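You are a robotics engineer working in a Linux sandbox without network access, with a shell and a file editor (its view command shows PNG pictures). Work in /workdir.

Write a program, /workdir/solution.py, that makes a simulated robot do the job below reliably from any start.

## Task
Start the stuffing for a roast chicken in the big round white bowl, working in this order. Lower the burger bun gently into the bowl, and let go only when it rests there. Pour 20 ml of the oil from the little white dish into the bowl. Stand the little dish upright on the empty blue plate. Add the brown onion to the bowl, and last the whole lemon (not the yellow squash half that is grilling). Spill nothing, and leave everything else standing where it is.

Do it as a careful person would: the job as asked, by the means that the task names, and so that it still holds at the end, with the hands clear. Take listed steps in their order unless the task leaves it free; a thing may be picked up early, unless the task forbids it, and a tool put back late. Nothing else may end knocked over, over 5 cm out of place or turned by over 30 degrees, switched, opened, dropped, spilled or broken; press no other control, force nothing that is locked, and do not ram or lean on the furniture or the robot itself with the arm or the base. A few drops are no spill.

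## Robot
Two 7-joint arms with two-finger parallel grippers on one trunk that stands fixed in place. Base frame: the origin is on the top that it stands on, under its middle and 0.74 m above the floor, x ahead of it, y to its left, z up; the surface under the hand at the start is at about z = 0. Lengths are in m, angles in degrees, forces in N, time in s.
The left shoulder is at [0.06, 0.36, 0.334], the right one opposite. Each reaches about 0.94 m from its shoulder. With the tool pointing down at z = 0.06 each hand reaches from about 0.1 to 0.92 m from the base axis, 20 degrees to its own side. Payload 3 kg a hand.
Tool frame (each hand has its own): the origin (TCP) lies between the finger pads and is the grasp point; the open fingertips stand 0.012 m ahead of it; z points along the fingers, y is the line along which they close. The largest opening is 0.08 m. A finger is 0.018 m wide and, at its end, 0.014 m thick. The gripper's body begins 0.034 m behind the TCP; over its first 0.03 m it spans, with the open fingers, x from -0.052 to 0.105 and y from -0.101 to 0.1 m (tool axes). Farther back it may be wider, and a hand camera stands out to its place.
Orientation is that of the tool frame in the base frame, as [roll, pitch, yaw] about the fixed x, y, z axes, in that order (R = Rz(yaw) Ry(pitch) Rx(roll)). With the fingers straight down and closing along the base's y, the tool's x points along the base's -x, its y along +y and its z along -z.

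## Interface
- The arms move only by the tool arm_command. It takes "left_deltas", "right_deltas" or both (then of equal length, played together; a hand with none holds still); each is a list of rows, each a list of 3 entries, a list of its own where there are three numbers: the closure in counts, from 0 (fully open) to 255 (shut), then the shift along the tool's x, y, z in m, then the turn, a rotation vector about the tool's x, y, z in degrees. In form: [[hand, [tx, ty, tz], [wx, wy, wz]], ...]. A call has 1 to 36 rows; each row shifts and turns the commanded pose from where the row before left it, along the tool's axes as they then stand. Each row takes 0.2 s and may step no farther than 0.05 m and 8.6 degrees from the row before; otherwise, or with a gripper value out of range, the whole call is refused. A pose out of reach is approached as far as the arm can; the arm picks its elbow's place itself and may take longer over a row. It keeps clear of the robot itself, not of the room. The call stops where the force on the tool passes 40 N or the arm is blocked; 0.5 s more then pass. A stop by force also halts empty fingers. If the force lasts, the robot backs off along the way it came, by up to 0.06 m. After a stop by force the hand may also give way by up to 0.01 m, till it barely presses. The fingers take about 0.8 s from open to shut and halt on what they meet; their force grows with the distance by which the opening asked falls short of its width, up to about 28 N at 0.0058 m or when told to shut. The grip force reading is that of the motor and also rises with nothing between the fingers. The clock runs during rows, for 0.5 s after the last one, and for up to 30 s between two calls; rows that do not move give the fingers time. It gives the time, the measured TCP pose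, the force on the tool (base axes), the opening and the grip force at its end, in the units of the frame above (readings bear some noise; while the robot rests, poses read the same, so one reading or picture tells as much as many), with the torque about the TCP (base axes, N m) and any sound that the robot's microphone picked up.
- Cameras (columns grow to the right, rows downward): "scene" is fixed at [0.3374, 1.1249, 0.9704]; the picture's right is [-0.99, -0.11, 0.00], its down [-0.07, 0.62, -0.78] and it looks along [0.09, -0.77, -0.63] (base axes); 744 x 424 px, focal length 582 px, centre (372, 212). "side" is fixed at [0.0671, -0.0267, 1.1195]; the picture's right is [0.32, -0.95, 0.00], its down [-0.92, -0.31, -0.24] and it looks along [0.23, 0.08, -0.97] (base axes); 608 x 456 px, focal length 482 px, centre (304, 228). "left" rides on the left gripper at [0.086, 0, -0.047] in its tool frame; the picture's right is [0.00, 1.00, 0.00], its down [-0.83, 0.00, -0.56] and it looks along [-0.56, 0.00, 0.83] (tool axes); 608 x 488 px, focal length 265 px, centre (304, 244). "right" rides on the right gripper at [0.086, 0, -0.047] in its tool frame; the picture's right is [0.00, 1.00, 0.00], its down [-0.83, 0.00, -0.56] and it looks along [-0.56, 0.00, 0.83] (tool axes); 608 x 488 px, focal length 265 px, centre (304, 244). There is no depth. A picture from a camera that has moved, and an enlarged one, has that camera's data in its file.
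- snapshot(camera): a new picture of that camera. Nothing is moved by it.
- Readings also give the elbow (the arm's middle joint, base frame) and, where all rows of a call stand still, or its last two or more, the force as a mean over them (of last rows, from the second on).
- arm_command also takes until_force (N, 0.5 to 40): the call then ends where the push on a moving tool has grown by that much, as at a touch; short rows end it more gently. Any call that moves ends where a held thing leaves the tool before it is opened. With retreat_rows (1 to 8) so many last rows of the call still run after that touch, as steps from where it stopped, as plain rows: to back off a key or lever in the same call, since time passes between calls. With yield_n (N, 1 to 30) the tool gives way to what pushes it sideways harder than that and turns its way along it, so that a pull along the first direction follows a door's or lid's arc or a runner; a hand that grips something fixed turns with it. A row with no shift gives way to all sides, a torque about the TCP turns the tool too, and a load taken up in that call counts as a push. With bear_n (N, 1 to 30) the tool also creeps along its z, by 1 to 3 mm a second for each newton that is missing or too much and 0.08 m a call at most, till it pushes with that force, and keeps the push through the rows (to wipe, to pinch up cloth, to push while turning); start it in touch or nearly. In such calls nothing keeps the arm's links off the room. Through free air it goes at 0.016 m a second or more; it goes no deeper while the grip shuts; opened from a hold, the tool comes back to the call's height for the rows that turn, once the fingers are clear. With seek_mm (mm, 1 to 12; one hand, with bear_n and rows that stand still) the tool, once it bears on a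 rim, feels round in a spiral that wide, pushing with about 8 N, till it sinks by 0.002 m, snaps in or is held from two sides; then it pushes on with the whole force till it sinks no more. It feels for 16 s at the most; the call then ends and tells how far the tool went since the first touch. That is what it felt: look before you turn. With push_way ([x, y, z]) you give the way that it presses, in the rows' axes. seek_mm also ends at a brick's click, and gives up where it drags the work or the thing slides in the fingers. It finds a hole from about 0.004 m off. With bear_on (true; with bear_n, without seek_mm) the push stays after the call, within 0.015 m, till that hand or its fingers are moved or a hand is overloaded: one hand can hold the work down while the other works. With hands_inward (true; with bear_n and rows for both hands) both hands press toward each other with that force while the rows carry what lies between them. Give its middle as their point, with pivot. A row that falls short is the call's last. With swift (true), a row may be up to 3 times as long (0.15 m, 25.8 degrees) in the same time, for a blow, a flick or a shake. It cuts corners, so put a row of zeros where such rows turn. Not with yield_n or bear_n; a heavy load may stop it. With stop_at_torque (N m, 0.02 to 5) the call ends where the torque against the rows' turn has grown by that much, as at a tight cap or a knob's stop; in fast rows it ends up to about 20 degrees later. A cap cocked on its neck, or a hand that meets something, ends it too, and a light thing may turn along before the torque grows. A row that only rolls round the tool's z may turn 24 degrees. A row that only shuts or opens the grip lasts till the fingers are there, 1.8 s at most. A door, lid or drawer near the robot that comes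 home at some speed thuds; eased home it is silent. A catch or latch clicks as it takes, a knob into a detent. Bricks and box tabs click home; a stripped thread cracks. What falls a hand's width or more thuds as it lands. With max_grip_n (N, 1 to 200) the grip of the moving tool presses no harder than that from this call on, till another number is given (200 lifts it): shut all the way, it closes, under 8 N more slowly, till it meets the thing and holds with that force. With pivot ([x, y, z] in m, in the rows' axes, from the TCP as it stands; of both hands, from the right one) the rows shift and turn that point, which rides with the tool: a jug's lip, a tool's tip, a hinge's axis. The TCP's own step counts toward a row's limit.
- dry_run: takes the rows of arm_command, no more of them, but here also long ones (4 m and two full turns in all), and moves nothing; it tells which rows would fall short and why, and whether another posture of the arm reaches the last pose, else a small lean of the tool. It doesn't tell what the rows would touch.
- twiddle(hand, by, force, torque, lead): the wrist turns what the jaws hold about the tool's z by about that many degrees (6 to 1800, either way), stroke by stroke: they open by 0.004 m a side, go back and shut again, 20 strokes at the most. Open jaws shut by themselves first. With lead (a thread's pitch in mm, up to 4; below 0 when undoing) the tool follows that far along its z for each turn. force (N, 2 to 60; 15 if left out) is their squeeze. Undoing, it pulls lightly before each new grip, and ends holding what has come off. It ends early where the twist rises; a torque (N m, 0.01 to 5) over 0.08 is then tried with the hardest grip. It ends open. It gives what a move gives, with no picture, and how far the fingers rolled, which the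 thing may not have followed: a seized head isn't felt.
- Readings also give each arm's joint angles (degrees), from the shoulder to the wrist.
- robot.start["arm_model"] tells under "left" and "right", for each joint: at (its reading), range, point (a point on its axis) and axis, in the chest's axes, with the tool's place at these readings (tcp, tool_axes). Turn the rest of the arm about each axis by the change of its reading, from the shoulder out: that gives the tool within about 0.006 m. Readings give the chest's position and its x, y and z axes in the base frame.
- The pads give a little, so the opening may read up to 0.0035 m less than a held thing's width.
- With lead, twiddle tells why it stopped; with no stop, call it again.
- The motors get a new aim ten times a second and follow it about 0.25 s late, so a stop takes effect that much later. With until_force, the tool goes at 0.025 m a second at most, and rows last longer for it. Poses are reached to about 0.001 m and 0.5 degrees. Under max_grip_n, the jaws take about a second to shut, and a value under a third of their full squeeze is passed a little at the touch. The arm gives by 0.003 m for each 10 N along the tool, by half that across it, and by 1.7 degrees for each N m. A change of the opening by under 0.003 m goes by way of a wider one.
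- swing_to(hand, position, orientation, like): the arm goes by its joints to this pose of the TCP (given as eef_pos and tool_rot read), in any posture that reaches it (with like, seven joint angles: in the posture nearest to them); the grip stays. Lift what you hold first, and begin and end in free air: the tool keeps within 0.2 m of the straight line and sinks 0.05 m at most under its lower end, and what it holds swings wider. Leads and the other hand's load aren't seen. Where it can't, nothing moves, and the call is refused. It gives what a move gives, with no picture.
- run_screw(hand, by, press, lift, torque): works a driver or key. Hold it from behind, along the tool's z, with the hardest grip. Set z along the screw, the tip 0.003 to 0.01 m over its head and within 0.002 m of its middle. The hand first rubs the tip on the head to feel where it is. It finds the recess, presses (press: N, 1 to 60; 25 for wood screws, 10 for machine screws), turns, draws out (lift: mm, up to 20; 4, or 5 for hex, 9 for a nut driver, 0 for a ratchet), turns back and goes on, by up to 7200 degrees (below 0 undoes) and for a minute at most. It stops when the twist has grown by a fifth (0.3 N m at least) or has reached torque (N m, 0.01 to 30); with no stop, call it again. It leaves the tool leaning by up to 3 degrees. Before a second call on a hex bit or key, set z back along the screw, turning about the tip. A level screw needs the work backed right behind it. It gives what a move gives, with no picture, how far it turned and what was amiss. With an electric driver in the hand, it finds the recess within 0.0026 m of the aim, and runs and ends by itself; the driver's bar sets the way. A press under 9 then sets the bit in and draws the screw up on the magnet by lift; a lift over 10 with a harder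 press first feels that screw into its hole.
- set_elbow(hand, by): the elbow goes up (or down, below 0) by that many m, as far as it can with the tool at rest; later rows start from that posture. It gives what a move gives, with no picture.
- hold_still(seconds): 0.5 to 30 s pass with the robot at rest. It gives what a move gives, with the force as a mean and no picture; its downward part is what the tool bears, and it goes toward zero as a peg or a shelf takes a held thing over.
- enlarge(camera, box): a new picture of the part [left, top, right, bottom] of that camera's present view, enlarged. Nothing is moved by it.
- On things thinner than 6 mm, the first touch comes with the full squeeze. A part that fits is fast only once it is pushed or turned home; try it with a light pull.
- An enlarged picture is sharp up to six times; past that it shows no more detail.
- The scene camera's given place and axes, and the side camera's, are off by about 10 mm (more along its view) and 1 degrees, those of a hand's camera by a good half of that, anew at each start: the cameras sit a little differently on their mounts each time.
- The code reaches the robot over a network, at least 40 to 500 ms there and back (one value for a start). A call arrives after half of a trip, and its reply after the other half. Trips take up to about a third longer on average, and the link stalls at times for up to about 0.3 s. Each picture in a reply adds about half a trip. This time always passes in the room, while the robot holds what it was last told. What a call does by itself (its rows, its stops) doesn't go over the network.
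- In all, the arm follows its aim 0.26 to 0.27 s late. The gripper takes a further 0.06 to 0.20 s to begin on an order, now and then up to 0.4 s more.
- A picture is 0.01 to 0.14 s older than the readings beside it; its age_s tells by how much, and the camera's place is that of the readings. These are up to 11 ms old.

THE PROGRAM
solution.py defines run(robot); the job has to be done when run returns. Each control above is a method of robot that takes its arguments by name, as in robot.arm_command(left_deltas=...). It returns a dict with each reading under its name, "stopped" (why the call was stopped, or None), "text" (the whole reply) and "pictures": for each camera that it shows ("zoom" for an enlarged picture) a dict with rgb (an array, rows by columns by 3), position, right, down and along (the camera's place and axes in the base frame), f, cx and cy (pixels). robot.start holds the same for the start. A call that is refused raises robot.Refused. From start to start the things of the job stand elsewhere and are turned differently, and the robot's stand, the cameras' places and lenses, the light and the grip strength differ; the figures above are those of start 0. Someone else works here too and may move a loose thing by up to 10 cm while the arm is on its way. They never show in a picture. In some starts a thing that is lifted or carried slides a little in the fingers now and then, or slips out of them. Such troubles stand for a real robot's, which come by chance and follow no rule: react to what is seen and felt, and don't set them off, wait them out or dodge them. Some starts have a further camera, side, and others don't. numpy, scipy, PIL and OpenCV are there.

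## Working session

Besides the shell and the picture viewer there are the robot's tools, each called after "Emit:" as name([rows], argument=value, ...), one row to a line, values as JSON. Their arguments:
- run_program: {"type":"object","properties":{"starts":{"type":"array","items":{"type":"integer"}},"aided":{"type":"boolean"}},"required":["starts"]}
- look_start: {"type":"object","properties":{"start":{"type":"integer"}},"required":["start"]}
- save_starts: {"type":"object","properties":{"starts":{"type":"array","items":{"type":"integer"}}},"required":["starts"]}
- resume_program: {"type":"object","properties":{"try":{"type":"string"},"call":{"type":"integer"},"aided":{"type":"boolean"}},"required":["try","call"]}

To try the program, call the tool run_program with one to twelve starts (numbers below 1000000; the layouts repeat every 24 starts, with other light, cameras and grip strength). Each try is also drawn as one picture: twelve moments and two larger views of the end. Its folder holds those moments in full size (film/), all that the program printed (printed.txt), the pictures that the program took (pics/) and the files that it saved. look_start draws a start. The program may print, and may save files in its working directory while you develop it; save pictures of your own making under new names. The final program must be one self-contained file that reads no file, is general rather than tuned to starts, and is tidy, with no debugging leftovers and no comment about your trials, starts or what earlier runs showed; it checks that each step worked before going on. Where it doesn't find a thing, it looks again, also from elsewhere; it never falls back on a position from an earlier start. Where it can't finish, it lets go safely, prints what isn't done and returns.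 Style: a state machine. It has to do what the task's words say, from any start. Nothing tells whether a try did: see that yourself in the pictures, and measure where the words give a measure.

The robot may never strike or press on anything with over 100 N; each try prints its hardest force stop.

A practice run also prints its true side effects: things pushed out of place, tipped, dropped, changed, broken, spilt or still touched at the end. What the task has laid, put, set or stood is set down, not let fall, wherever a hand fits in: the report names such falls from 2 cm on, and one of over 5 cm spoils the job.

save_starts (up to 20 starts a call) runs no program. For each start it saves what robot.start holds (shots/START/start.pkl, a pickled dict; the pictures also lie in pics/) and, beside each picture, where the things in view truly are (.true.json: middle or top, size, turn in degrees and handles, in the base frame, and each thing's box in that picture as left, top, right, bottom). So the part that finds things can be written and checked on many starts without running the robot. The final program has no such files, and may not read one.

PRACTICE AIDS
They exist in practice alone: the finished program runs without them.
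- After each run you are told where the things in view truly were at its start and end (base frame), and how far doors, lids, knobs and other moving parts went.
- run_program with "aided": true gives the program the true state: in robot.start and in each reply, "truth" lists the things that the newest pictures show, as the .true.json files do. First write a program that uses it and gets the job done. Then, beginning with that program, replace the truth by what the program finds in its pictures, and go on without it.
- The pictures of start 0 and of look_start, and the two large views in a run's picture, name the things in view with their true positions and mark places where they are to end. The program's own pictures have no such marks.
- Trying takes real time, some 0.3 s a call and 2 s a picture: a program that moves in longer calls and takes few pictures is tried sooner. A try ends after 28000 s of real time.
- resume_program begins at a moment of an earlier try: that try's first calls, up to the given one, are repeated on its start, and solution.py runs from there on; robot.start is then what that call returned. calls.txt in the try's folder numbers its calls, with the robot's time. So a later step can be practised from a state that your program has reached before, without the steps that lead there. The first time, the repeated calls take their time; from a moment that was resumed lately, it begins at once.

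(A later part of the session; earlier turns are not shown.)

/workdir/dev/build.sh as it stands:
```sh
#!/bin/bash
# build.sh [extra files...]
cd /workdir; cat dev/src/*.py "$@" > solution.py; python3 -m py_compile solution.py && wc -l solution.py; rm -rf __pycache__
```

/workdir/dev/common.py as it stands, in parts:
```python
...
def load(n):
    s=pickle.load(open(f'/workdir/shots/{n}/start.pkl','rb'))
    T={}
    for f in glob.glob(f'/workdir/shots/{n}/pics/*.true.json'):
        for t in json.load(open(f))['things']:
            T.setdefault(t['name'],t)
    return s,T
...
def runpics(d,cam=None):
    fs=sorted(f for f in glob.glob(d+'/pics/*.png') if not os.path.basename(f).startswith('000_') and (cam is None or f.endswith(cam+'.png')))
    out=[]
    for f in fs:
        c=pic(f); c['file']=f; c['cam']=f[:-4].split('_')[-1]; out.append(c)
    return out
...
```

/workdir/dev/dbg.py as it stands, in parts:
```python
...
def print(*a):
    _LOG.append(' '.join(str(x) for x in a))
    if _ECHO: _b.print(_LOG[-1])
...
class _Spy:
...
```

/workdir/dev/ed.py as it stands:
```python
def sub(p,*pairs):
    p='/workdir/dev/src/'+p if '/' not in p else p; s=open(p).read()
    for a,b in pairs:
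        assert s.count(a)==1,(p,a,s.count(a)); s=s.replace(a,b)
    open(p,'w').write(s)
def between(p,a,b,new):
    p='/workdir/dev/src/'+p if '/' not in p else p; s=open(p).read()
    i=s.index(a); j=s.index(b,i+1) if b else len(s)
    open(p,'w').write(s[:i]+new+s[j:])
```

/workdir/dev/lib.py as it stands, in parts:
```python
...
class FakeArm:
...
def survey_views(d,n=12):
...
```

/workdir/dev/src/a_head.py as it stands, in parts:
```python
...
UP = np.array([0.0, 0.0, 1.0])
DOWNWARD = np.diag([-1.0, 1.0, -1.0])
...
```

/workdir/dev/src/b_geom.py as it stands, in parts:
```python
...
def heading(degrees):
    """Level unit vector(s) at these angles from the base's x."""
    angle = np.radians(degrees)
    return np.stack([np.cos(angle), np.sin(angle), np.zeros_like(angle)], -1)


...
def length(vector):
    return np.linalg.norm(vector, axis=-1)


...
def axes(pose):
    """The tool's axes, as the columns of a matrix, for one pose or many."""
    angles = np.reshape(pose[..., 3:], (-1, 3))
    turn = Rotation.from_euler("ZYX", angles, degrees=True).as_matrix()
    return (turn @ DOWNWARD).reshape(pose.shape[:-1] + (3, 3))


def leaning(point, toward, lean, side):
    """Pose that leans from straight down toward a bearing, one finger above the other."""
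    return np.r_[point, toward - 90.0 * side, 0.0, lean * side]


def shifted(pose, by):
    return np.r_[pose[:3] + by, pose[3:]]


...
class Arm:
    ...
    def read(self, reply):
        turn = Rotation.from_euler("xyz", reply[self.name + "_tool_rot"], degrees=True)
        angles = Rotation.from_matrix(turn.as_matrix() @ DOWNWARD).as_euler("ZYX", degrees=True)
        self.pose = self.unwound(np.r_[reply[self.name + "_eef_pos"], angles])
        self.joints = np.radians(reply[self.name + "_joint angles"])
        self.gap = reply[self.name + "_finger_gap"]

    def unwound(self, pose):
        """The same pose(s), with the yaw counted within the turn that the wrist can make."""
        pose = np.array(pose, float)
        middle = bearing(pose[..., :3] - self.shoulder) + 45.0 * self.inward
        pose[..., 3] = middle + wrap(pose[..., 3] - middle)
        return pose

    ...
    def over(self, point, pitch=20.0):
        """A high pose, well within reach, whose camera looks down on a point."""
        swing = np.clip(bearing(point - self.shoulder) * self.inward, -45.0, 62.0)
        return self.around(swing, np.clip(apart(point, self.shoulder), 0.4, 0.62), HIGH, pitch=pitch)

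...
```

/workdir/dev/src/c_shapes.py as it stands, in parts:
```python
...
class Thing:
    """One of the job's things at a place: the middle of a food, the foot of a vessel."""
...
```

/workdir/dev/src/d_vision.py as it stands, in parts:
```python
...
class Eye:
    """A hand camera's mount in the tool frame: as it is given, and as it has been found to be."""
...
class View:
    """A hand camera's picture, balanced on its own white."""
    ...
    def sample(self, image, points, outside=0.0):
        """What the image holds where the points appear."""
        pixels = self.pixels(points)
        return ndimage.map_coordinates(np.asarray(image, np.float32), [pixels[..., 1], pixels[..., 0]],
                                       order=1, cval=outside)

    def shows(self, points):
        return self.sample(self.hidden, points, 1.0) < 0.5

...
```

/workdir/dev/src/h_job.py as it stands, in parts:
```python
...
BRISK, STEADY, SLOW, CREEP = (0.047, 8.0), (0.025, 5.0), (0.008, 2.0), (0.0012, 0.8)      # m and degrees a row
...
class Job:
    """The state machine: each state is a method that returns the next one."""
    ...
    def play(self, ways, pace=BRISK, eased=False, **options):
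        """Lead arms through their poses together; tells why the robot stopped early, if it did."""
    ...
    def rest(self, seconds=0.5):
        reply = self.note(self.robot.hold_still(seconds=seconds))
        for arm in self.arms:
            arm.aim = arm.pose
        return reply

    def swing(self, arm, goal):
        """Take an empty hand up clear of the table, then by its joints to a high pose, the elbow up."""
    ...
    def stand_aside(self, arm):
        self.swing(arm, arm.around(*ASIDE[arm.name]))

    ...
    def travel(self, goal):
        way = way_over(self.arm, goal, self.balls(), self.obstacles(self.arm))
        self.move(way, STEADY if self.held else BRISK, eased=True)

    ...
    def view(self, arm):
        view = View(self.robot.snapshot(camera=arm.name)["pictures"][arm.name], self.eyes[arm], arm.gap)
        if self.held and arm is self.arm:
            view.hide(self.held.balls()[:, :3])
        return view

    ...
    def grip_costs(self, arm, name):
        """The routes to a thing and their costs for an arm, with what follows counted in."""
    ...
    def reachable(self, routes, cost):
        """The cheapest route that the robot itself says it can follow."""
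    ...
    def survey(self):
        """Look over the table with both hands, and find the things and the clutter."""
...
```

```bash
cd /workdir
cat > dev/exp_dish3.py <<'E'

CONF={'C7':(.0175,.0378,16,7,0),'C4':(.0175,.0378,16,4,0),'P37':(.0155,.037,17,7,37),'P37f':(.0155,.037,17,16,37),'P20':(.0162,.0372,17,7,20)}
def run(robot):
    global _SPY,_JOB
    _SPY=_Spy(robot); _JOB=J=Job(_SPY); J.survey(); J.todo.remove('bun')
    arm=J.arm=J.arms[1]; J.stand_aside(J.arms[0]); J.swing(arm,arm.over(J.room['dish'].at))
    route=J.reachable(*J.grip_costs(arm,'dish')); side=np.sign(route[-1,5]); toward0=route[-1,3]+90*side
    def state():
        t=_SPY.raw['dish']; c=np.array(t['centre']); return (c-arm.pose[:3])@axes(arm.pose),t.get('tilt',0) or 0,c
    out={k:[] for k in CONF}; home=state()[2]*[1,1,0]; first=True
    for az in (0,-17,9,-8,19,-25):
      for key,(z,r,lean,force,pitch) in CONF.items():
        _SPY.n=0; _SPY.t=0; toward=toward0+az
        c=state()[2]*[1,1,0]
        if state()[1]>10 or length(c-home)>.06: break
        def pose(c):
            g=leaning(c+z*UP-r*heading(toward),toward,lean,side); R0=axes(g); R=R0@Rotation.from_euler('y',pitch,degrees=True).as_matrix()
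            if R[2,0]<0: R=R0@Rotation.from_euler('y',-pitch,degrees=True).as_matrix()
            ph=np.radians(pitch); p=g[:3]-R0[:,2]*(.012*np.cos(ph)+.009*np.sin(ph))
            return arm.unwound(np.r_[p,Rotation.from_matrix(R@DOWNWARD).as_euler('ZYX',degrees=True)]),R0[:,2]
        g,way=pose(c); arm.opening=.02
        if first: J.travel(shifted(g,-.04*way)); first=False
        else: J.play({arm:[shifted(g,-.04*way)]},STEADY)
        J.rest(); J.play({arm:[g]},SLOW,True,until_force=4.0); miss=(arm.pose[:3]-g[:3])[2]
        arm.opening=.005; J.play({arm:[]},max_grip_n=force)
        arm.opening=0; J.play({arm:[]},max_grip_n=force); J.rest(1); g0=arm.gap
        up=shifted(pose(home)[0],.02*UP); J.play({arm:[shifted(g,.02*UP),up]},SLOW); a=state(); g1=arm.gap
        for k in range(8):
            if arm.gap<.001: break
            J.play({arm:[shifted(up,[.035,0,.01]),shifted(up,[-.035,0,.0]),up]},(.014,4),True)
        b=state(); down=lambda s:(s[0]@axes(arm.pose).T@way)*1e3
        out[key].append('%+.0f g%.1f/%.1f z%.0f>%.0f t%d>%d'%(miss*1e3,g0*1e3,arm.gap*1e3,down(a),down(b),a[1],b[1]))
        J.play({arm:[shifted(up,-(b[2][2]-.0155)*UP)]},SLOW); arm.opening=.02; J.play({arm:[]}); J.play({arm:[shifted(arm.aim,-.04*way)]},SLOW)
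    for k,v in out.items(): _b.print(k,' | '.join(v))
E
dev/build.sh dev/dbg.py dev/exp_dish3.py
```

```text
1270 solution.py
```

Emit:
run_program(starts=[7,11], aided=true)

```text
start 7: the program ran to its end; ended at 1612 s after 532 calls; force stops 0; side effects: none; picture: runs/024_start7/film.png
truly, at the start (base frame, m): burger bun middle [0.32, 0.178, 0.138]; white vegetable bowl middle [0.634, -0.153, 0.033], turned 171.0 degrees; white oil dish middle [0.435, -0.361, 0.015], turned -7.0 degrees; blue meat plate middle [0.58, 0.16, 0.013], turned -90.0 degrees; onion middle [0.23, 0.369, 0.039], turned 123.0 degrees; lemon middle [0.417, -0.069, 0.029]; lid middle [0.65, -0.48, 0.282], turned -70.0 degrees; yellow squash half middle [0.487, 0.43, 0.209], turned -90.0 degrees; thick chicken breast middle [0.558, 0.535, 0.216]; pepper mill middle [0.67, -0.4, 0.09], turned -90.0 degrees; olive oil bottle middle [0.65, -0.48, 0.144], turned -70.0 degrees; salt shaker middle [0.58, -0.39, 0.044], turned -90.0 degrees; barbecue sauce bottle flip lid middle [0.38, -0.49, 0.2], turned to -0.0 degrees (shut 0.0, open 150.0); drink can middle [0.32, 0.18, 0.058], turned -90.0 degrees; dial middle [0.5, -0.48, 0.048], turned to 0.0 degrees (shut 0.0, open 355.0); cast iron grate middle [0.565, 0.632, 0.193], turned -85.0 degrees
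truly, at the end (base frame, m): burger bun middle [0.32, 0.178, 0.138]; white vegetable bowl middle [0.634, -0.153, 0.033], turned 171.0 degrees; white oil dish middle [0.433, -0.358, 0.015], turned -65.0 degrees; blue meat plate middle [0.58, 0.16, 0.013], turned -90.0 degrees; onion middle [0.23, 0.369, 0.039], turned 123.0 degrees; lemon middle [0.417, -0.069, 0.029]; salt shaker middle [0.58, -0.39, 0.044], turned -90.0 degrees; dial middle [0.5, -0.48, 0.048], turned to 0.0 degrees (shut 0.0, open 355.0); kitchen timer middle [0.5, -0.48, 0.017], turned -90.0 degrees; barbecue sauce bottle middle [0.38, -0.49, 0.098], turned -10.0 degrees; pepper mill middle [0.67, -0.4, 0.09], turned -90.0 degrees; barbecue sauce bottle flip lid middle [0.38, -0.49, 0.2], turned to -0.0 degrees (shut 0.0, open 150.0); olive oil bottle middle [0.65, -0.48, 0.144], turned -70.0 degrees; thick chicken breast middle [0.558, 0.535, 0.216]; yellow squash half middle [0.487, 0.43, 0.209], turned -90.0 degrees; lid middle [0.65, -0.48, 0.282], turned -70.0 degrees
truly, parts that move: barbecue sauce bottle flip lid turns from 0 (shut) to 150 (open) degrees: -0 at the start, -0 to -0 on the way, -0 at the end; dial turns from 0 (shut) to 355 (open) degrees: 0 at the start, 0 to 0 on the way, 0 at the end
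C7 -0 g3.1/3.0 z25>32 t1>3 | -1 g4.2/3.5 z25>27 t0>1 | -0 g4.1/4.1 z24>25 t1>1 | +1 g4.3/0.1 z45>45 t0>0 | +0 g4.3/3.4 z25>26 t0>1 | -1 g4.4/3.3 z25>31 t0>4
C4 +0 g3.0/0.4 z25>53 t1>0 | -0 g3.5/3.3 z25>31 t1>4 | +0 g4.2/4.2 z26>25 t1>1 | -1 g4.4/0.0 z25>53 t0>0 | -0 g3.5/3.7 z25>39 t1>13 | +1 g3.7/3.2 z27>27 t1>1
P37 +0 g5.2/5.1 z28>28 t2>1 | -1 g7.2/3.9 z23>33 t5>3 | +0 g4.9/5.1 z27>35 t1>7 | +0 g4.7/3.7 z28>32 t2>2 | -0 g4.6/4.6 z27>28 t2>1 | -1 g4.5/4.8 z30>31 t4>5
P37f -0 g4.8/4.7 z27>28 t4>4 | -0 g4.6/2.3 z27>39 t4>7 | -1 g4.9/3.3 z28>32 t2>1 | -1 g4.1/3.4 z26>30 t2>3 | -0 g4.7/3.7 z26>32 t3>2 | -0 g4.8/2.5 z27>38 t3>2
P20 -0 g5.0/3.7 z26>29 t2>2 | -1 g4.6/3.9 z30>38 t6>11 | -0 g4.0/3.7 z30>37 t6>8 | +1 g4.0/3.7 z30>37 t5>8 | -1 g4.6/0.1 z45>45 t0>0 | +1 g4.4/4.3 z30>31 t6>6

start 11: the program ran to its end; ended at 1664 s after 532 calls; force stops 0; side effects: spilled 4 ml or g; something was spilt; picture: runs/024_start11/film.png
truly, at the start (base frame, m): burger bun middle [0.37, 0.128, 0.138]; white vegetable bowl middle [0.64, -0.264, 0.033], turned -7.0 degrees; white oil dish middle [0.44, -0.239, 0.015], turned -112.0 degrees; blue meat plate middle [0.63, 0.11, 0.013], turned -90.0 degrees; onion middle [0.237, 0.318, 0.039], turned 47.0 degrees; lemon middle [0.301, -0.168, 0.029]; lid middle [0.7, -0.53, 0.282], turned -70.0 degrees; yellow squash half middle [0.537, 0.38, 0.209], turned -90.0 degrees; barbecue sauce bottle flip lid middle [0.43, -0.54, 0.2], turned to -0.0 degrees (shut 0.0, open 150.0); thick chicken breast middle [0.608, 0.485, 0.216]; olive oil bottle middle [0.7, -0.53, 0.144], turned -70.0 degrees; salt shaker middle [0.63, -0.44, 0.044], turned -90.0 degrees; pepper mill middle [0.72, -0.45, 0.09], turned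 -90.0 degrees; barbecue sauce bottle middle [0.43, -0.54, 0.098], turned -10.0 degrees; dial middle [0.55, -0.53, 0.048], turned to 0.0 degrees (shut 0.0, open 355.0); kitchen timer middle [0.55, -0.53, 0.017], turned -90.0 degrees
truly, at the end (base frame, m): burger bun middle [0.37, 0.128, 0.138]; white vegetable bowl middle [0.64, -0.264, 0.033], turned -7.0 degrees; white oil dish middle [0.468, -0.24, 0.015], turned 176.0 degrees; blue meat plate middle [0.63, 0.11, 0.013], turned -90.0 degrees; onion middle [0.237, 0.318, 0.039], turned 47.0 degrees; lemon middle [0.301, -0.168, 0.029]; thick chicken breast middle [0.608, 0.485, 0.216]; chicken strip middle [0.598, 0.608, 0.206]; drink can middle [0.37, 0.13, 0.058], turned -90.0 degrees; salt shaker middle [0.63, -0.44, 0.044], turned -90.0 degrees; yellow squash half middle [0.537, 0.38, 0.209], turned -90.0 degrees; cast iron grate middle [0.615, 0.582, 0.193], turned -85.0 degrees; flat chicken breast middle [0.616, 0.691, 0.21]; barbecue sauce bottle middle [0.43, -0.54, 0.098], turned -10.0 degrees; dial middle [0.55, -0.53, 0.048], turned to 0.0 degrees (shut 0.0, open 355.0); kitchen timer middle [0.55, -0.53, 0.017], turned -90.0 degrees
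truly, parts that move: barbecue sauce bottle flip lid turns from 0 (shut) to 150 (open) degrees: -0 at the start, -0 to -0 on the way, -0 at the end; dial turns from 0 (shut) to 355 (open) degrees: 0 at the start, 0 to 0 on the way, 0 at the end
C7 +1 g4.4/4.4 z25>26 t0>0 | +0 g4.8/4.2 z25>31 t0>3 | -0 g4.9/4.9 z25>25 t0>0 | +1 g4.6/4.6 z25>25 t0>0 | +13 g0.0/0.0 z44>44 t0>0 | +0 g4.6/3.8 z24>30 t0>3
C4 -0 g5.0/5.0 z25>25 t0>0 | +1 g4.4/4.5 z26>30 t1>4 | +0 g4.7/4.3 z25>40 t0>10 | -0 g4.5/5.5 z25>35 t0>7 | +13 g0.0/0.0 z44>44 t0>0 | -0 g3.2/3.7 z25>36 t1>7
P37 -1 g4.8/4.7 z29>30 t3>3 | +0 g5.0/4.3 z27>36 t2>8 | -2 g7.9/4.1 z22>31 t3>3 | -0 g4.6/3.3 z28>35 t2>4 | -0 g5.0/0.0 z26>53 t4>0 | -1 g4.5/4.8 z31>31 t4>4
P37f +1 g4.4/2.7 z27>34 t2>1 | -1 g5.1/4.9 z26>27 t4>3 | +1 g4.9/2.8 z27>31 t2>4 | -0 g4.2/4.1 z27>27 t3>2 | -0 g4.0/4.0 z28>27 t2>1 | -1 g5.0/3.9 z28>31 t1>1
P20 +0 g4.0/3.6 z27>40 t3>9 | -0 g4.7/4.7 z26>27 t2>2 | -0 g4.5/4.6 z26>31 t1>5 | +0 g4.6/4.0 z26>40 t2>13 | -1 g6.4/3.6 z28>37 t1>8 | +0 g4.3/0.0 z27>53 t1>0
```

```bash
cd /workdir
for d in runs/017_start{1,2,4,5} runs/018_start* runs/019_start*; do echo $d $(sed -n '/== pick/,/== lay_bun\|== recover/p' $d/log.txt | sed '/== lay_bun\|== recover/q' | grep -E "gap" | tail -3 | grep -oE "gap [0-9.]+/[0-9.]+" | tr '\n' ' ') '|' $(sed -n '/== lay_bun/,/== inspect/p' $d/log.txt | grep -oE "gap [0-9.]+/[0-9.]+" | head -7 | cut -c5- | tr '\n' ' '); done
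```

```text
runs/017_start1 gap 32.0/2.1 gap 26.2/2.5 gap 20.1/2.9 | 20.0/2.2 20.0/2.2 20.0/1.8 20.0/2.2 20.0/2.7 20.0/2.3 20.0/2.3
runs/017_start2 gap 39.1/1.8 gap 29.3/2.4 gap 22.7/2.1 | 22.6/2.2 22.6/2.1 22.6/2.1 22.6/2.3 22.6/2.6 22.7/2.0 22.7/2.1
runs/017_start4 gap 33.2/2.0 gap 23.3/2.2 gap 23.1/2.2 | 23.1/2.3 23.1/1.9 23.1/2.2 23.1/1.9 23.1/2.0 23.1/2.7 23.1/2.7
runs/017_start5 gap 34.7/2.3 gap 26.7/1.5 gap 26.2/1.5 | 26.2/1.8 26.2/2.1 26.2/1.8 26.2/2.2 26.2/1.9 26.2/1.1 26.2/1.6
runs/018_start0 gap 36.0/1.5 gap 27.8/1.9 gap 21.1/2.8 | 20.9/1.9 20.9/2.2 20.9/2.7 20.9/2.7 20.9/2.0 20.9/1.9 20.9/2.5
runs/018_start3 gap 33.3/1.6 gap 25.0/2.2 gap 17.6/2.8 | 17.4/2.8 17.4/2.9 17.4/2.6 17.4/2.4 17.4/3.0 17.4/2.6 17.4/2.2
runs/018_start6 gap 34.7/1.7 gap 28.0/1.9 gap 20.8/2.7 | 20.8/2.5 20.8/2.5 20.8/1.7 20.8/3.0 20.8/2.6 20.7/1.7 20.7/1.8
runs/018_start7 gap 31.8/2.1 gap 25.2/1.9 gap 20.4/2.5 | 20.0/2.1 20.0/2.0 20.0/2.5 20.0/2.5 20.0/2.1 20.0/1.6 20.0/2.5
runs/019_start10 gap 34.9/1.9 gap 28.6/1.7 gap 24.2/2.4 | 24.2/2.3 24.2/1.7 24.2/1.9 24.2/1.7 24.2/2.3 24.2/1.9 20.6/2.7
runs/019_start11 gap 35.4/1.5 gap 26.2/2.3 gap 26.0/1.8 | 20.3/2.0 20.3/2.1 20.3/3.0 20.3/2.2 20.3/2.2 20.3/1.9 20.2/2.7
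runs/019_start12 gap 33.3/1.5 gap 27.4/2.1 gap 21.5/2.0 | 21.5/1.8 21.5/2.1 21.5/2.5 21.5/1.8 21.5/2.4 21.5/2.0 21.9/2.6
runs/019_start13 gap 35.5/1.9 gap 23.3/3.5 gap 23.0/1.7 | 23.0/2.0 23.0/1.3 23.0/2.7 23.0/2.1 23.0/1.8 23.0/1.9 22.8/1.7
runs/019_start14 gap 35.9/1.3 gap 26.8/2.6 gap 18.9/3.5 | 18.7/2.0 18.7/2.5 18.7/2.7 18.7/2.8 18.7/3.3 18.7/2.6 18.7/2.4
runs/019_start15 gap 35.3/1.7 gap 29.3/1.4 gap 25.8/1.5 | 25.8/1.4 25.8/1.7 25.8/1.6 25.8/2.0 25.8/1.0 25.8/1.3 22.3/2.6
runs/019_start8 gap 35.0/2.0 gap 24.1/2.9 gap 23.3/1.6 | 23.3/1.8 23.3/1.6 23.3/2.4 23.3/1.9 23.3/2.4 23.3/2.1 23.5/2.1
runs/019_start9 gap 35.0/2.0 gap 31.4/1.6 gap 23.5/0.0 |
```

```bash
cd /workdir; cat dev/common.py | head -40; python3 - <<'E'
exec(open('/workdir/dev/lib.py').read())
import re
for d in ('019_start12','019_start15','018_start0'):
    print(d,[ (f.split('/')[-1][:-4]) for f in sorted(glob.glob(f'runs/{d}/pics/*.png'))][16:])
E
```

```text
import pickle, json, glob, os, numpy as np
def load(n):
    s=pickle.load(open(f'/workdir/shots/{n}/start.pkl','rb'))
    T={}
    for f in glob.glob(f'/workdir/shots/{n}/pics/*.true.json'):
        for t in json.load(open(f))['things']:
            T.setdefault(t['name'],t)
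    return s,T
import cv2
def pic(path):
    c=json.load(open(path[:-4]+'.json')); c={k:(np.array(v) if isinstance(v,list) else v) for k,v in c.items()}
    c['rgb']=cv2.imread(path)[:,:,::-1].copy(); return c
def rays(c,uv):
    uv=np.atleast_2d(uv).astype(float)
    d=c['along']+np.outer((uv[:,0]-c['cx'])/c['f'],c['right'])+np.outer((uv[:,1]-c['cy'])/c['f'],c['down'])
    return d/np.linalg.norm(d,axis=1)[:,None]
def proj(c,P):
    d=np.atleast_2d(P)-c['position']; z=d@c['along']
    return np.stack([c['cx']+c['f']*(d@c['right'])/z,c['cy']+c['f']*(d@c['down'])/z],1)
def rectify(c,o,u,v,ur,vr,s=4000):
    U,V=np.meshgrid(np.arange(ur[0],ur[1],1/s),np.arange(vr[1],vr[0],-1/s))
    P=np.array(o)+U[...,None]*np.array(u)+V[...,None]*np.array(v)
    q=proj(c,P.reshape(-1,3)).reshape(U.shape+(2,)).astype(np.float32)
    im=cv2.remap(c['rgb'],q[...,0]-.5,q[...,1]-.5,cv2.INTER_CUBIC)
    for a in np.arange(np.ceil(ur[0]*100),ur[1]*100):
        x=int((a/100-ur[0])*s); cv2.line(im,(x,0),(x,im.shape[0]),(255,0,0) if a%5==0 else (120,120,255),1); cv2.putText(im,'%d'%a,(x+2,10),0,0.35,(255,0,0))
    for a in np.arange(np.ceil(vr[0]*100),vr[1]*100):
        y=int((vr[1]-a/100)*s); cv2.line(im,(0,y),(im.shape[1],y),(255,0,0) if a%5==0 else (120,120,255),1); cv2.putText(im,'%d'%a,(2,y-2),0,0.35,(255,0,0))
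    return im
def save(n,im): cv2.imwrite(n,np.ascontiguousarray(im[:,:,::-1]))
def runpics(d,cam=None):
    fs=sorted(f for f in glob.glob(d+'/pics/*.png') if not os.path.basename(f).startswith('000_') and (cam is None or f.endswith(cam+'.png')))
    out=[]
    for f in fs:
        c=pic(f); c['file']=f; c['cam']=f[:-4].split('_')[-1]; out.append(c)
    return out
def tile(ims,cols,scale=1):
    ims=[cv2.resize(np.ascontiguousarray(i if i.ndim==3 else np.dstack([i]*3)).astype(np.uint8),None,fx=scale,fy=scale,interpolation=cv2.INTER_AREA if scale<1 else cv2.INTER_CUBIC) for i in ims]
    h=max(i.shape[0] for i in ims); w=max(i.shape[1] for i in ims)
    out=np.zeros(((len(ims)+cols-1)//cols*h,cols*w,3),np.uint8)
019_start12 ['029_left', '034_left', '038_left', '050_left', '051_right', '055_left', '071_left', '076_left', '081_left', '084_left', '097_left', '100_left', '113_left', '116_left', '129_right', '135_right', '138_right', '150_right', '153_right', '162_right', '168_left', '172_left', '176_left', '186_left', '189_left', '197_left']
019_start15 ['028_right', '033_right', '036_right', '049_right', '052_right', '069_right', '076_left', '081_left', '084_left', '096_left', '099_left', '112_left', '115_left', '127_left', '131_left', '135_left', '148_left', '151_left', '160_left', '166_right', '170_right', '173_right', '184_right', '187_right', '188_left', '197_right']
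018_start0 ['028_left', '033_left', '036_left', '047_left', '050_left', '065_left', '072_right', '077_right', '080_right', '091_right', '094_right', '106_right', '109_right', '120_right', '124_right', '128_right', '139_right', '142_right', '149_right', '155_left', '160_left', '163_left', '172_left', '175_left', '183_left']
```

```bash
cd /workdir; python3 - <<'E'
exec(open('/workdir/dev/lib.py').read())
ims=[]
for f in ('019_start12/pics/097_left','019_start12/pics/100_left','019_start15/pics/096_left','019_start15/pics/112_left','018_start0/pics/091_right','018_start0/pics/109_right'):
    im=pic_('runs/'+f+'.png')['rgb']; side=1 if 'start0' not in f else -1
    ims.append(im[205:435,290:570] if side>0 else im[205:435,38:318])
save_('/tmp/a.png',tile_(ims,3,1.5))
E
```

```text
(no output)
```

View /tmp/a.png

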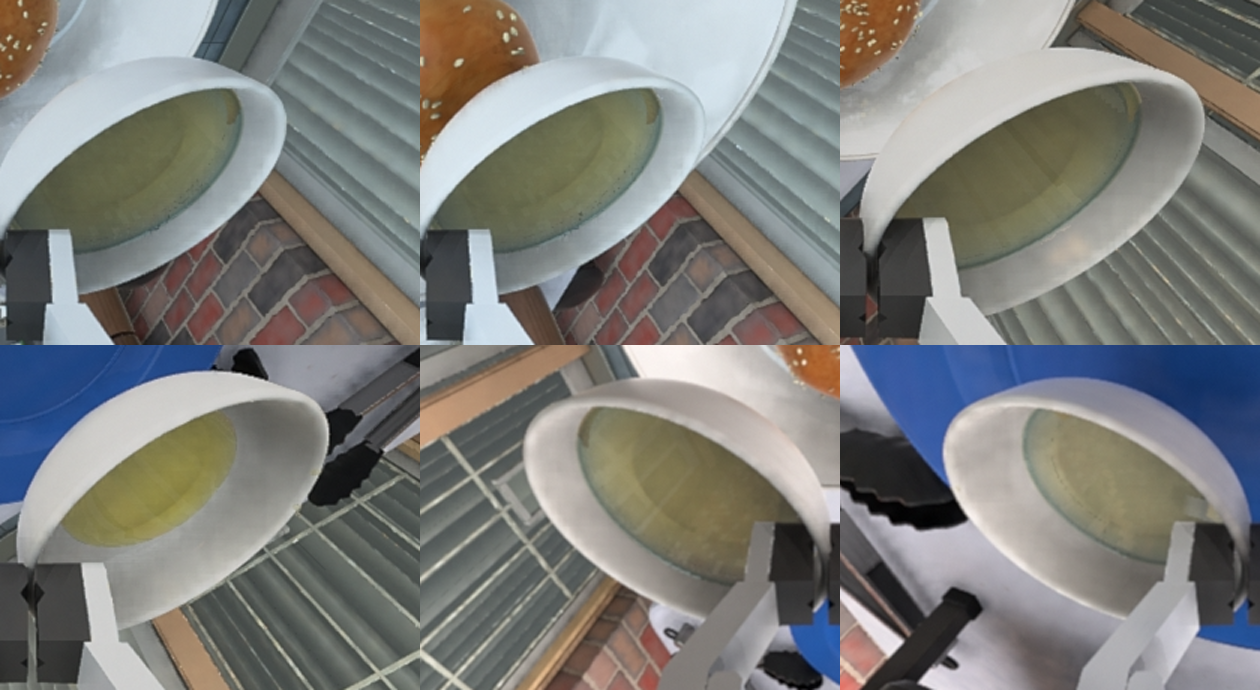

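```bash
cd /workdir; cat > dev/dishpics.py <<'E'
exec(open('/workdir/dev/lib.py').read())
import re
def dish_cases(d):
    """(view, held, truth inhand, tilt, poured?, true tilt at pour)"""
    V,E,things,S=survey_views(d); P=runpics(d)[12:]; out=[]; state=None; k=0; tr=None; ptilt=0; poured=False
    for l in open(d+'/log.txt').read().split('\n'):
        m=re.match(r'== (\w+)',l)
        if m and m.group(1)!='seek': state=m.group(1)
        m=re.match(r'\s+#(\d+) (\d+)s (\w+) (.) \((\S+)\) gap ([\d.]+)',l)
        if m: hand='left' if m.group(4)=='l' else 'right'; tcp=np.array([int(x) for x in m.group(5).split(',')])/1e3; gap=float(m.group(6))/1e3
        m=re.search(r'truth dish .*?\) (tilt (\d+))? inhand\((\S+)\)',l)
        if m:
            tr=(np.array([int(x) for x in m.group(3).split(',')]),int(m.group(2) or 0))
            if tr[1]>22: ptilt=tr[1]
        if l.strip().startswith('look') and state in('pour','stand_dish'):
            for j in range(k,len(P)):
                if P[j]['cam']==hand and length(FakeArm(P[j]).pose[:3]-tcp)<.004:
                    out.append((View(P[j],E[hand],gap),FakeArm(P[j]).pose,tr,state=='stand_dish',ptilt,P[j]['file'])); k=j+1; break
    return out
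if __name__=='__main__':
    C={}
    for d in sorted(glob.glob('runs/018_start*')+glob.glob('runs/019_start*')+['runs/017_start%d'%i for i in (1,2,4,5)]):
        if d.endswith(('start9','start14')): continue
        c=dish_cases(d); c=c if len(c)<8 else c[:4]+c[4::5]
        C[d]=[(pic_(f),v.eye.__dict__,v.gap,pose,tr,poured,pt,f) for v,pose,tr,poured,pt,f in c]; print(d,len(c))
    pickle.dump(C,open('/tmp/dishcases.pkl','wb'))
E
python3 dev/dishpics.py
```

```text
runs/017_start1 4
runs/017_start2 4
runs/017_start4 4
runs/017_start5 4
runs/018_start0 4
runs/018_start3 4
runs/018_start6 10
runs/018_start7 4
runs/019_start10 4
runs/019_start11 4
runs/019_start12 4
runs/019_start13 4
runs/019_start15 4
runs/019_start8 4
```

```bash
cd /workdir; cat > dev/src/e_oil.py <<'E'


DISH_INSIDE = np.array([(0.0, 3.0), (20.0, 3.0), (27.5, 7.5), (33.0, 12.5), (36.2, 17.5), (38.0, 22.5), (39.0, 30.0)]) / 1000.0


def edge_contrast(view, image, points, along, width):
    """By how much an image is brighter to the right of curves through these points than to their left."""
    pixels = view.pixels(points)
    tangent = view.pixels(points + 0.001 * along) - pixels
    across = width * tangent[..., ::-1] * [-1, 1] / length(tangent)[..., None]
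    image = cv2.GaussianBlur(image, (0, 0), 0.5 * width)
    right, left = (ndimage.map_coordinates(image, (pixels + way * across).T[::-1], order=1).T for way in (1, -1))
    return right - left


def fit_held_dish(view, dish):
    """The dish as it sits between the fingers now, found from where it was; told by both edges of its rim."""
    spokes = Rotation.align_vectors([dish.axis], [UP])[0].apply(heading(np.arange(0.0, 360.0, 6.0)))
    inner, outer = (dish.at + z * dish.axis + r * spokes for r, z in RIM_EDGES)
    seen, beyond = view.shows(inner), view.shows(outer) & (spokes @ (view.position - dish.at) < 0.02)
    points, along = np.r_[inner[seen], outer[beyond]], np.cross(dish.axis, np.r_[spokes[seen], spokes[beyond]])
    whiteness = np.sqrt(view.colour.min(2))
    doubt = np.array([0.003, 0.001, 0.008, 0.14, 0.07])           # shift and turn along the tool's axes
    best = np.zeros(5)
    for step, counts, width in ((0.3, (1, 1, 6, 6, 1), 4.0), (0.2, (2, 2, 2, 2, 2), 2.5), (0.08, (2, 2, 2, 2, 2), 1.5),
                                (0.04, (2, 2, 2, 2, 2), 1.5)):
        grid = best + step * np.array(list(itertools.product(*(range(-n, n + 1) for n in counts))))
        turns = Rotation.from_rotvec((grid * doubt)[:, 3:] @ view.tool.T[:2]).as_matrix().swapaxes(1, 2)
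        shifts = view.tcp + (grid * doubt)[:, :3] @ view.tool.T
        marks = edge_contrast(view, whiteness, shifts[:, None] + (points - view.tcp) @ turns, along @ turns, width)
        marks[:, seen.sum():] = np.abs(marks[:, seen.sum():])
        scores = np.tanh(marks / 0.06).mean(1)
        k = np.argmax(scores - 0.004 * (grid ** 2).sum(1))
        best = grid[k]
    return Thing("dish", shifts[k] + (dish.at - view.tcp) @ turns[k], dish.axis @ turns[k], scores[k])


def oil_level(view, dish):
    """How high the oil stands in the middle of a dish that is about level, told by its far edge."""
    spokes = Rotation.align_vectors([dish.axis], [UP])[0].apply(heading(np.arange(0.0, 360.0, 4.0)))
    spokes = spokes[spokes @ (dish.at - view.position) > 0.03]
    levels = np.arange(0.004, 0.022, 0.0001)[:, None]
    radii = np.interp(levels, *DISH_INSIDE.T[::-1])
    heights = levels - radii * spokes[:, 2] / dish.axis[2]
    points = dish.at + heights[..., None] * dish.axis + np.interp(heights, *DISH_INSIDE.T[::-1])[..., None] * spokes
    marks = edge_contrast(view, view.colour[..., 2], points, np.cross(dish.axis, spokes), 1.5)
    scores = (np.tanh(marks / 0.1) * view.shows(points)).mean(1)
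    return levels[scores.argmax(), 0], scores.max()
RIM_EDGES=((0.039, 0.0295), (0.042, 0.028))
E
cat > dev/t_oil.py <<'E'
exec(open('/workdir/dev/lib.py').read())
import time
C=pickle.load(open('/tmp/dishcases.pkl','rb')); ims=[]
def case(c):
    p,ed,gap,pose,tr,poured,pt,f=c
    e=Eye.__new__(Eye); e.__dict__=ed; v=View(p,e,gap); side=np.sign(tr[0][1])
    g=np.r_[0,0,0,0,0,side*16.]; off=np.array([0,side*.0345,.027]); ax=UP@axes(g); off=off-.015*ax
    return v,Thing('dish',pose[:3]+axes(pose)@off,axes(pose)@ax),pose
if __name__=='__main__':
  for d,cs in C.items():
    o=[]
    for i,c in enumerate(cs):
        v,d0,pose=case(c); t=time.time(); th=fit_held_dish(v,d0); tr=c[4]
        ih=(th.at+.015*th.axis-pose[:3])@axes(pose)*1e3; tilt=np.degrees(np.arccos(th.axis[2])); lv,q=oil_level(v,th)
        droop=np.degrees(np.arcsin(th.axis@axes(pose)[:,1]/np.hypot(*(th.axis@axes(pose))[1:])*np.sign(tr[0][1])))
        o.append('e(%+.0f,%+.0f,%+.0f) z%d t%.1f/%d q%.2f L%.1f'%(*((ih-tr[0])*[1,np.sign(tr[0][1]),1]),tr[0][2],tilt,tr[1],th.quality,lv*1e3))
        if d[-7:] in('start12','_start0','start15') and i in(1,3):
            im=cv2.resize(c[0]['rgb'],None,fx=2,fy=2,interpolation=cv2.INTER_CUBIC); sp=Rotation.align_vectors([th.axis],[UP])[0].apply(heading(np.arange(0,360,8.)))
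            for (r,z),col in zip(RIM_EDGES+((np.interp(lv,*DISH_INSIDE.T[::-1]),lv),),((255,0,0),(0,0,255),(0,255,0))):
                for q in v.pixels(th.at+z*th.axis+r*sp): cv2.circle(im,tuple(int(round(x*2+.5)) for x in q),1,col,-1)
            ims.append(im[410:870,580:1140] if tr[0][1]>0 else im[410:870,76:636])
    print(d[5:],'pour',cs[-1][6],' | '.join(o))
  print(time.time()-t); save_('/tmp/a.png',tile_(ims,3,.8))
E
python3 dev/t_oil.py
```

```text
017_start1 pour 31 e(-2,-5,+3) z28 t8.5/0 q0.71 L12.9 | e(-1,-5,+2) z28 t9.7/0 q0.65 L21.9 | e(+1,+1,-1) z28 t0.7/0 q0.65 L13.5 | e(+2,-1,-2) z28 t1.6/0 q0.63 L13.4
017_start2 pour 31 e(-1,-4,+4) z26 t8.3/0 q0.68 L13.8 | e(+0,-4,+5) z26 t8.6/0 q0.69 L13.6 | e(+1,+1,+0) z26 t0.5/0 q0.66 L14.0 | e(+1,+1,-1) z27 t0.4/0 q0.68 L13.9
017_start4 pour 32 e(+0,-5,+3) z28 t9.2/1 q0.69 L21.9 | e(+1,-4,+3) z28 t9.0/1 q0.73 L12.3 | e(+1,-1,-1) z28 t0.9/0 q0.74 L13.2 | e(+1,+0,-0) z28 t0.8/0 q0.75 L13.3
017_start5 pour 32 e(-1,-4,+4) z27 t9.2/1 q0.70 L12.2 | e(+0,-5,+4) z27 t9.2/1 q0.72 L12.6 | e(+2,-0,-1) z28 t1.2/1 q0.72 L13.2 | e(+1,+1,-0) z27 t1.5/1 q0.73 L13.0
018_start0 pour 31 e(-2,-7,+1) z28 t10.0/1 q0.68 L21.9 | e(-2,-6,+1) z28 t10.1/1 q0.67 L21.9 | e(-1,+1,+2) z27 t1.0/2 q0.71 L13.9 | e(-1,+0,-0) z28 t1.3/1 q0.72 L13.4
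018_start3 pour 31 e(+1,-4,+3) z27 t8.3/1 q0.69 L14.4 | e(-0,-4,+4) z26 t8.3/1 q0.68 L14.4 | e(+1,+1,+0) z26 t0.7/1 q0.76 L13.6 | e(+1,+0,-1) z27 t0.3/1 q0.73 L13.6
018_start6 pour 31 e(-0,-5,+3) z27 t8.8/1 q0.66 L13.3 | e(-0,-4,+4) z26 t9.0/1 q0.70 L13.1 | e(+3,-1,-1) z26 t1.5/1 q0.71 L13.1 | e(+3,-1,-1) z26 t1.1/0 q0.70 L13.1 | e(+2,-1,-2) z27 t1.3/1 q0.72 L13.1 | e(+2,+1,-1) z27 t1.6/1 q0.68 L13.2 | e(+1,+1,-1) z27 t1.3/1 q0.69 L13.3 | e(+2,-0,-0) z33 t2.7/1 q0.72 L12.9 | e(+2,+1,-0) z33 t1.7/1 q0.73 L13.2 | e(+2,+0,+0) z38 t5.1/5 q0.68 L13.3
018_start7 pour 31 e(-0,-0,-1) z29 t1.1/1 q0.72 L18.7 | e(-2,+1,+2) z28 t2.6/1 q0.72 L19.5 | e(-1,+1,+1) z28 t1.8/1 q0.72 L13.8 | e(-1,-0,-0) z29 t1.3/1 q0.73 L13.4
019_start10 pour 31 e(-1,-4,+3) z28 t8.7/1 q0.66 L13.3 | e(+2,+0,-1) z28 t1.5/1 q0.74 L18.9 | e(+2,+1,-1) z28 t1.6/1 q0.74 L12.9 | e(+2,+1,-0) z28 t1.5/1 q0.72 L13.0
019_start11 pour 31 e(-1,-4,+4) z26 t8.7/0 q0.70 L13.1 | e(-1,-5,+4) z26 t8.6/0 q0.71 L13.3 | e(+2,+0,-0) z26 t1.0/0 q0.68 L13.2 | e(+1,-0,-0) z27 t1.4/1 q0.69 L13.3
019_start12 pour 34 e(-2,-4,+2) z37 t10.4/3 q0.77 L21.9 | e(-2,-4,+3) z36 t10.5/4 q0.77 L21.9 | e(-1,-0,+1) z36 t3.6/3 q0.55 L13.4 | e(+1,+0,-1) z37 t3.7/4 q0.64 L13.0
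019_start13 pour 31 e(-2,-5,+1) z26 t9.2/1 q0.64 L21.9 | e(-3,-5,+2) z26 t9.0/0 q0.67 L21.9 | e(+2,-0,-1) z25 t1.4/1 q0.61 L13.7 | e(+1,+0,-1) z26 t0.8/1 q0.60 L13.8
019_start15 pour 35 e(+1,-0,-0) z29 t0.1/0 q0.70 L19.2 | e(-1,-4,+5) z28 t8.3/0 q0.65 L13.8 | e(+1,+0,+1) z37 t4.1/4 q0.75 L10.2 | e(+1,+0,+1) z37 t4.3/4 q0.71 L9.6
019_start8 pour 31 e(-0,-3,+4) z27 t8.5/0 q0.71 L13.1 | e(-1,-4,+5) z26 t8.0/0 q0.73 L13.2 | e(+2,-1,-1) z27 t0.3/0 q0.72 L13.2 | e(+2,-0,-1) z27 t1.5/0 q0.65 L13.2
0.2542896270751953
```

View /tmp/a.png

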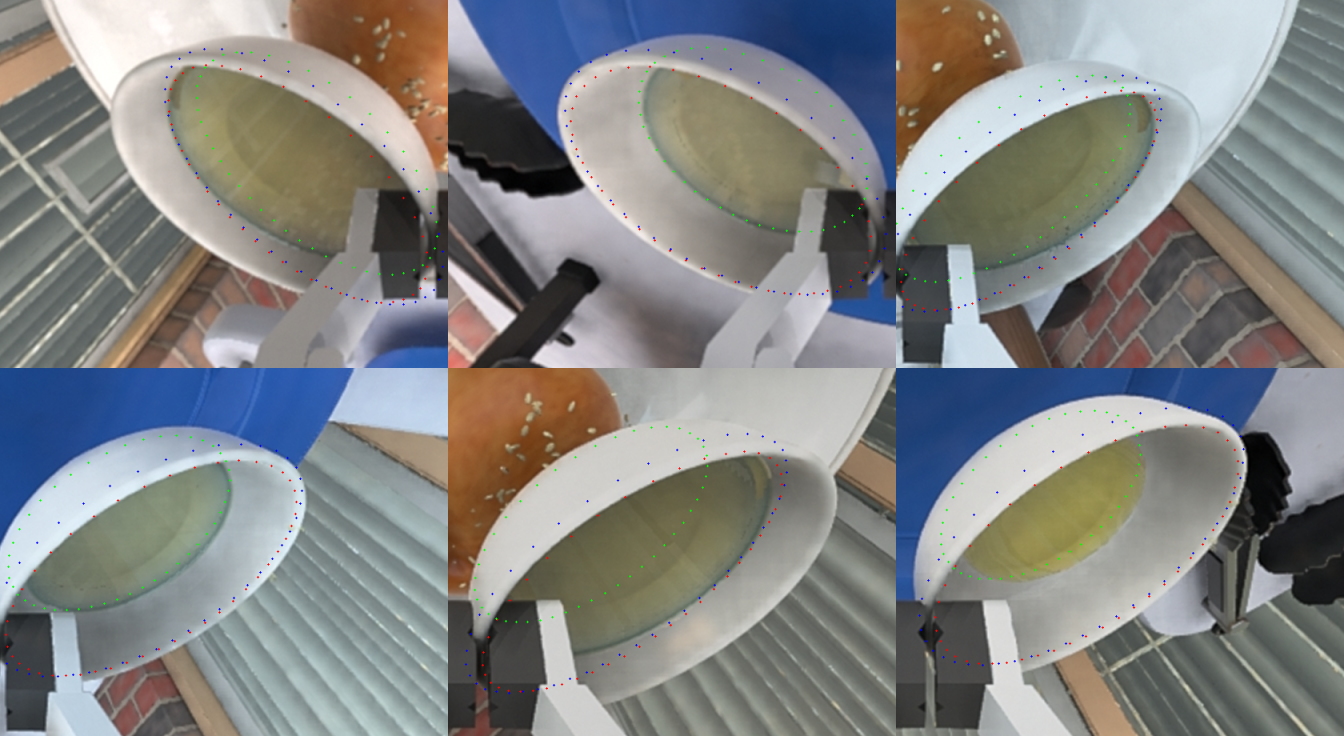

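```bash
cd /workdir; python3 - <<'E'
exec(open('/workdir/dev/ed.py').read())
between('e_oil.py','def fit_held_dish','def oil_level','''def fit_held_dish(view, dish):
    """The dish as it sits between the fingers now, found from where it was by both edges of its rim."""
    spokes = Rotation.align_vectors([dish.axis], [UP])[0].apply(heading(np.arange(0.0, 360.0, 6.0)))
    inner, outer, wall = (dish.at + z * dish.axis + r * spokes for r, z in RIM_EDGES)
    seen = view.shows(inner)
    far = seen & (spokes @ (view.position - dish.at) < 0.02)
    points = np.r_[inner[seen], outer[far], wall[far]] - view.tcp
    along = np.cross(dish.axis, np.r_[spokes[seen], spokes[far]])
    whiteness, oily = np.sqrt(view.colour.min(2)), cv2.GaussianBlur(np.float32(view.saturation > 0.2), (0, 0), 2)
    doubt = np.array([0.003, 0.001, 0.008, 0.14, 0.07])           # shifts along and turns about the tool's axes
    best = np.zeros(5)
    for step, counts, width in ((0.3, (1, 1, 6, 6, 1), 4.0), (0.2, [2] * 5, 2.5), (0.08, [2] * 5, 1.5), (0.04, [2] * 5, 1.5)):
        grid = best + step * np.array(list(itertools.product(*(range(-n, n + 1) for n in counts))))
        turns = Rotation.from_rotvec((grid * doubt)[:, 3:] @ view.tool.T[:2]).as_matrix().swapaxes(1, 2)
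        shifts = view.tcp + (grid * doubt)[:, :3] @ view.tool.T
        placed = shifts[:, None] + points @ turns
        marks = edge_contrast(view, whiteness, placed[:, :len(along)], along @ turns, width)
        marks[:, seen.sum():] = np.abs(marks[:, seen.sum():])
        scores = np.tanh(marks / 0.06).mean(1) - 0.6 * view.sample(oily, placed[:, len(along):]).mean(1)
        k = np.argmax(scores - 0.004 * (grid ** 2).sum(1))
        best = grid[k]
    return Thing("dish", shifts[k] + (dish.at - view.tcp) @ turns[k], dish.axis @ turns[k], scores[k])


''')
sub('e_oil.py',("RIM_EDGES=((0.039, 0.0295), (0.042, 0.028))\n",""),("DISH_INSIDE = ","RIM_EDGES = ((0.039, 0.0295), (0.042, 0.028), (0.0385, 0.027))      # inner edge, outer edge, the wall just below\nDISH_INSIDE = "))
E
sed -i "s/zip(RIM_EDGES+/zip(RIM_EDGES[:2]+/" dev/t_oil.py; python3 dev/t_oil.py | cut -c1-260
```

```text
017_start1 pour 31 e(+2,-1,-2) z28 t0.7/0 q0.69 L18.7 | e(+0,+1,-1) z28 t1.3/0 q0.66 L19.2 | e(+1,+1,-1) z28 t0.7/0 q0.65 L13.5 | e(+2,-1,-2) z28 t1.6/0 q0.63 L13.4
017_start2 pour 31 e(+2,+0,-1) z26 t1.0/0 q0.71 L18.9 | e(+1,+0,+1) z26 t0.9/0 q0.67 L19.2 | e(+1,+1,+0) z26 t0.5/0 q0.66 L14.0 | e(+1,+1,-1) z27 t0.4/0 q0.68 L13.9
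017_start4 pour 32 e(+3,+0,-1) z28 t1.3/1 q0.72 L18.7 | e(+2,+0,-1) z28 t1.1/1 q0.74 L18.9 | e(+1,-1,-1) z28 t0.9/0 q0.74 L13.2 | e(+1,+0,-0) z28 t0.8/0 q0.75 L13.3
017_start5 pour 32 e(+2,-0,-0) z27 t1.6/1 q0.75 L19.1 | e(+0,+1,+2) z27 t0.6/1 q0.75 L19.5 | e(+2,-0,-1) z28 t1.2/1 q0.72 L13.2 | e(+1,+1,-0) z27 t1.5/1 q0.73 L13.0
018_start0 pour 31 e(+0,-0,-0) z28 t1.7/1 q0.70 L18.9 | e(-2,+1,+2) z28 t1.5/1 q0.68 L19.7 | e(-1,+1,+2) z27 t1.0/2 q0.71 L13.9 | e(-1,+0,-0) z28 t1.3/1 q0.72 L13.4
018_start3 pour 31 e(+3,+0,-2) z27 t1.0/1 q0.71 L19.1 | e(-0,-4,+4) z26 t8.3/1 q0.66 L14.2 | e(+1,+1,+0) z26 t0.7/1 q0.75 L13.6 | e(+1,+0,-1) z27 t0.3/1 q0.73 L13.6
018_start6 pour 31 e(+2,-1,-1) z27 t1.2/1 q0.72 L19.0 | e(-0,-3,+4) z26 t9.0/1 q0.68 L13.3 | e(+3,-1,-1) z26 t1.5/1 q0.71 L13.1 | e(+3,-1,-1) z26 t1.1/0 q0.70 L13.1 | e(+2,-1,-2) z27 t1.3/1 q0.72 L13.1 | e(+2,+1,-1) z27 t1.6/1 q0.68 L13.2 | e(+1,+1,-1) z27 t1.
018_start7 pour 31 e(-0,-0,-1) z29 t1.1/1 q0.72 L18.7 | e(-2,+1,+2) z28 t2.6/1 q0.72 L19.5 | e(-1,+1,+1) z28 t1.8/1 q0.72 L13.8 | e(-1,-0,-0) z29 t1.3/1 q0.73 L13.4
019_start10 pour 31 e(+3,+0,-1) z28 t2.0/1 q0.69 L18.9 | e(+2,+0,-1) z28 t1.5/1 q0.74 L18.9 | e(+2,+1,-1) z28 t1.6/1 q0.74 L12.9 | e(+2,+1,-0) z28 t1.5/1 q0.72 L13.0
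019_start11 pour 31 e(-1,-3,+5) z26 t8.2/0 q0.61 L13.1 | e(+1,-1,-0) z26 t0.9/0 q0.72 L19.0 | e(+2,+0,-0) z26 t1.0/0 q0.68 L13.2 | e(+1,-0,-0) z27 t1.4/1 q0.69 L13.3
019_start12 pour 34 e(-2,-3,+2) z37 t9.8/3 q0.60 L21.9 | e(-2,-3,+3) z36 t9.8/4 q0.58 L21.9 | e(-1,-0,+1) z36 t3.6/3 q0.56 L13.4 | e(+1,+0,-1) z37 t3.6/4 q0.65 L13.0
019_start13 pour 31 e(+1,-0,-2) z26 t0.8/1 q0.58 L18.9 | e(-3,-5,-0) z26 t9.9/0 q0.46 L21.9 | e(+2,-0,-1) z25 t1.4/1 q0.61 L13.7 | e(+1,+0,-1) z26 t0.8/1 q0.60 L13.8
019_start15 pour 35 e(+1,-0,-0) z29 t0.1/0 q0.70 L19.2 | e(+1,+1,+1) z28 t0.4/0 q0.68 L19.2 | e(+1,+0,+0) z37 t4.4/4 q0.74 L9.8 | e(+1,-0,+0) z37 t4.6/4 q0.71 L9.5
019_start8 pour 31 e(-0,-2,+5) z27 t8.0/0 q0.65 L13.2 | e(+1,-2,+6) z26 t7.7/0 q0.61 L13.5 | e(+1,-1,-1) z27 t0.9/0 q0.71 L13.3 | e(+3,-0,-2) z27 t1.7/0 q0.65 L13.1
0.3632793426513672
```

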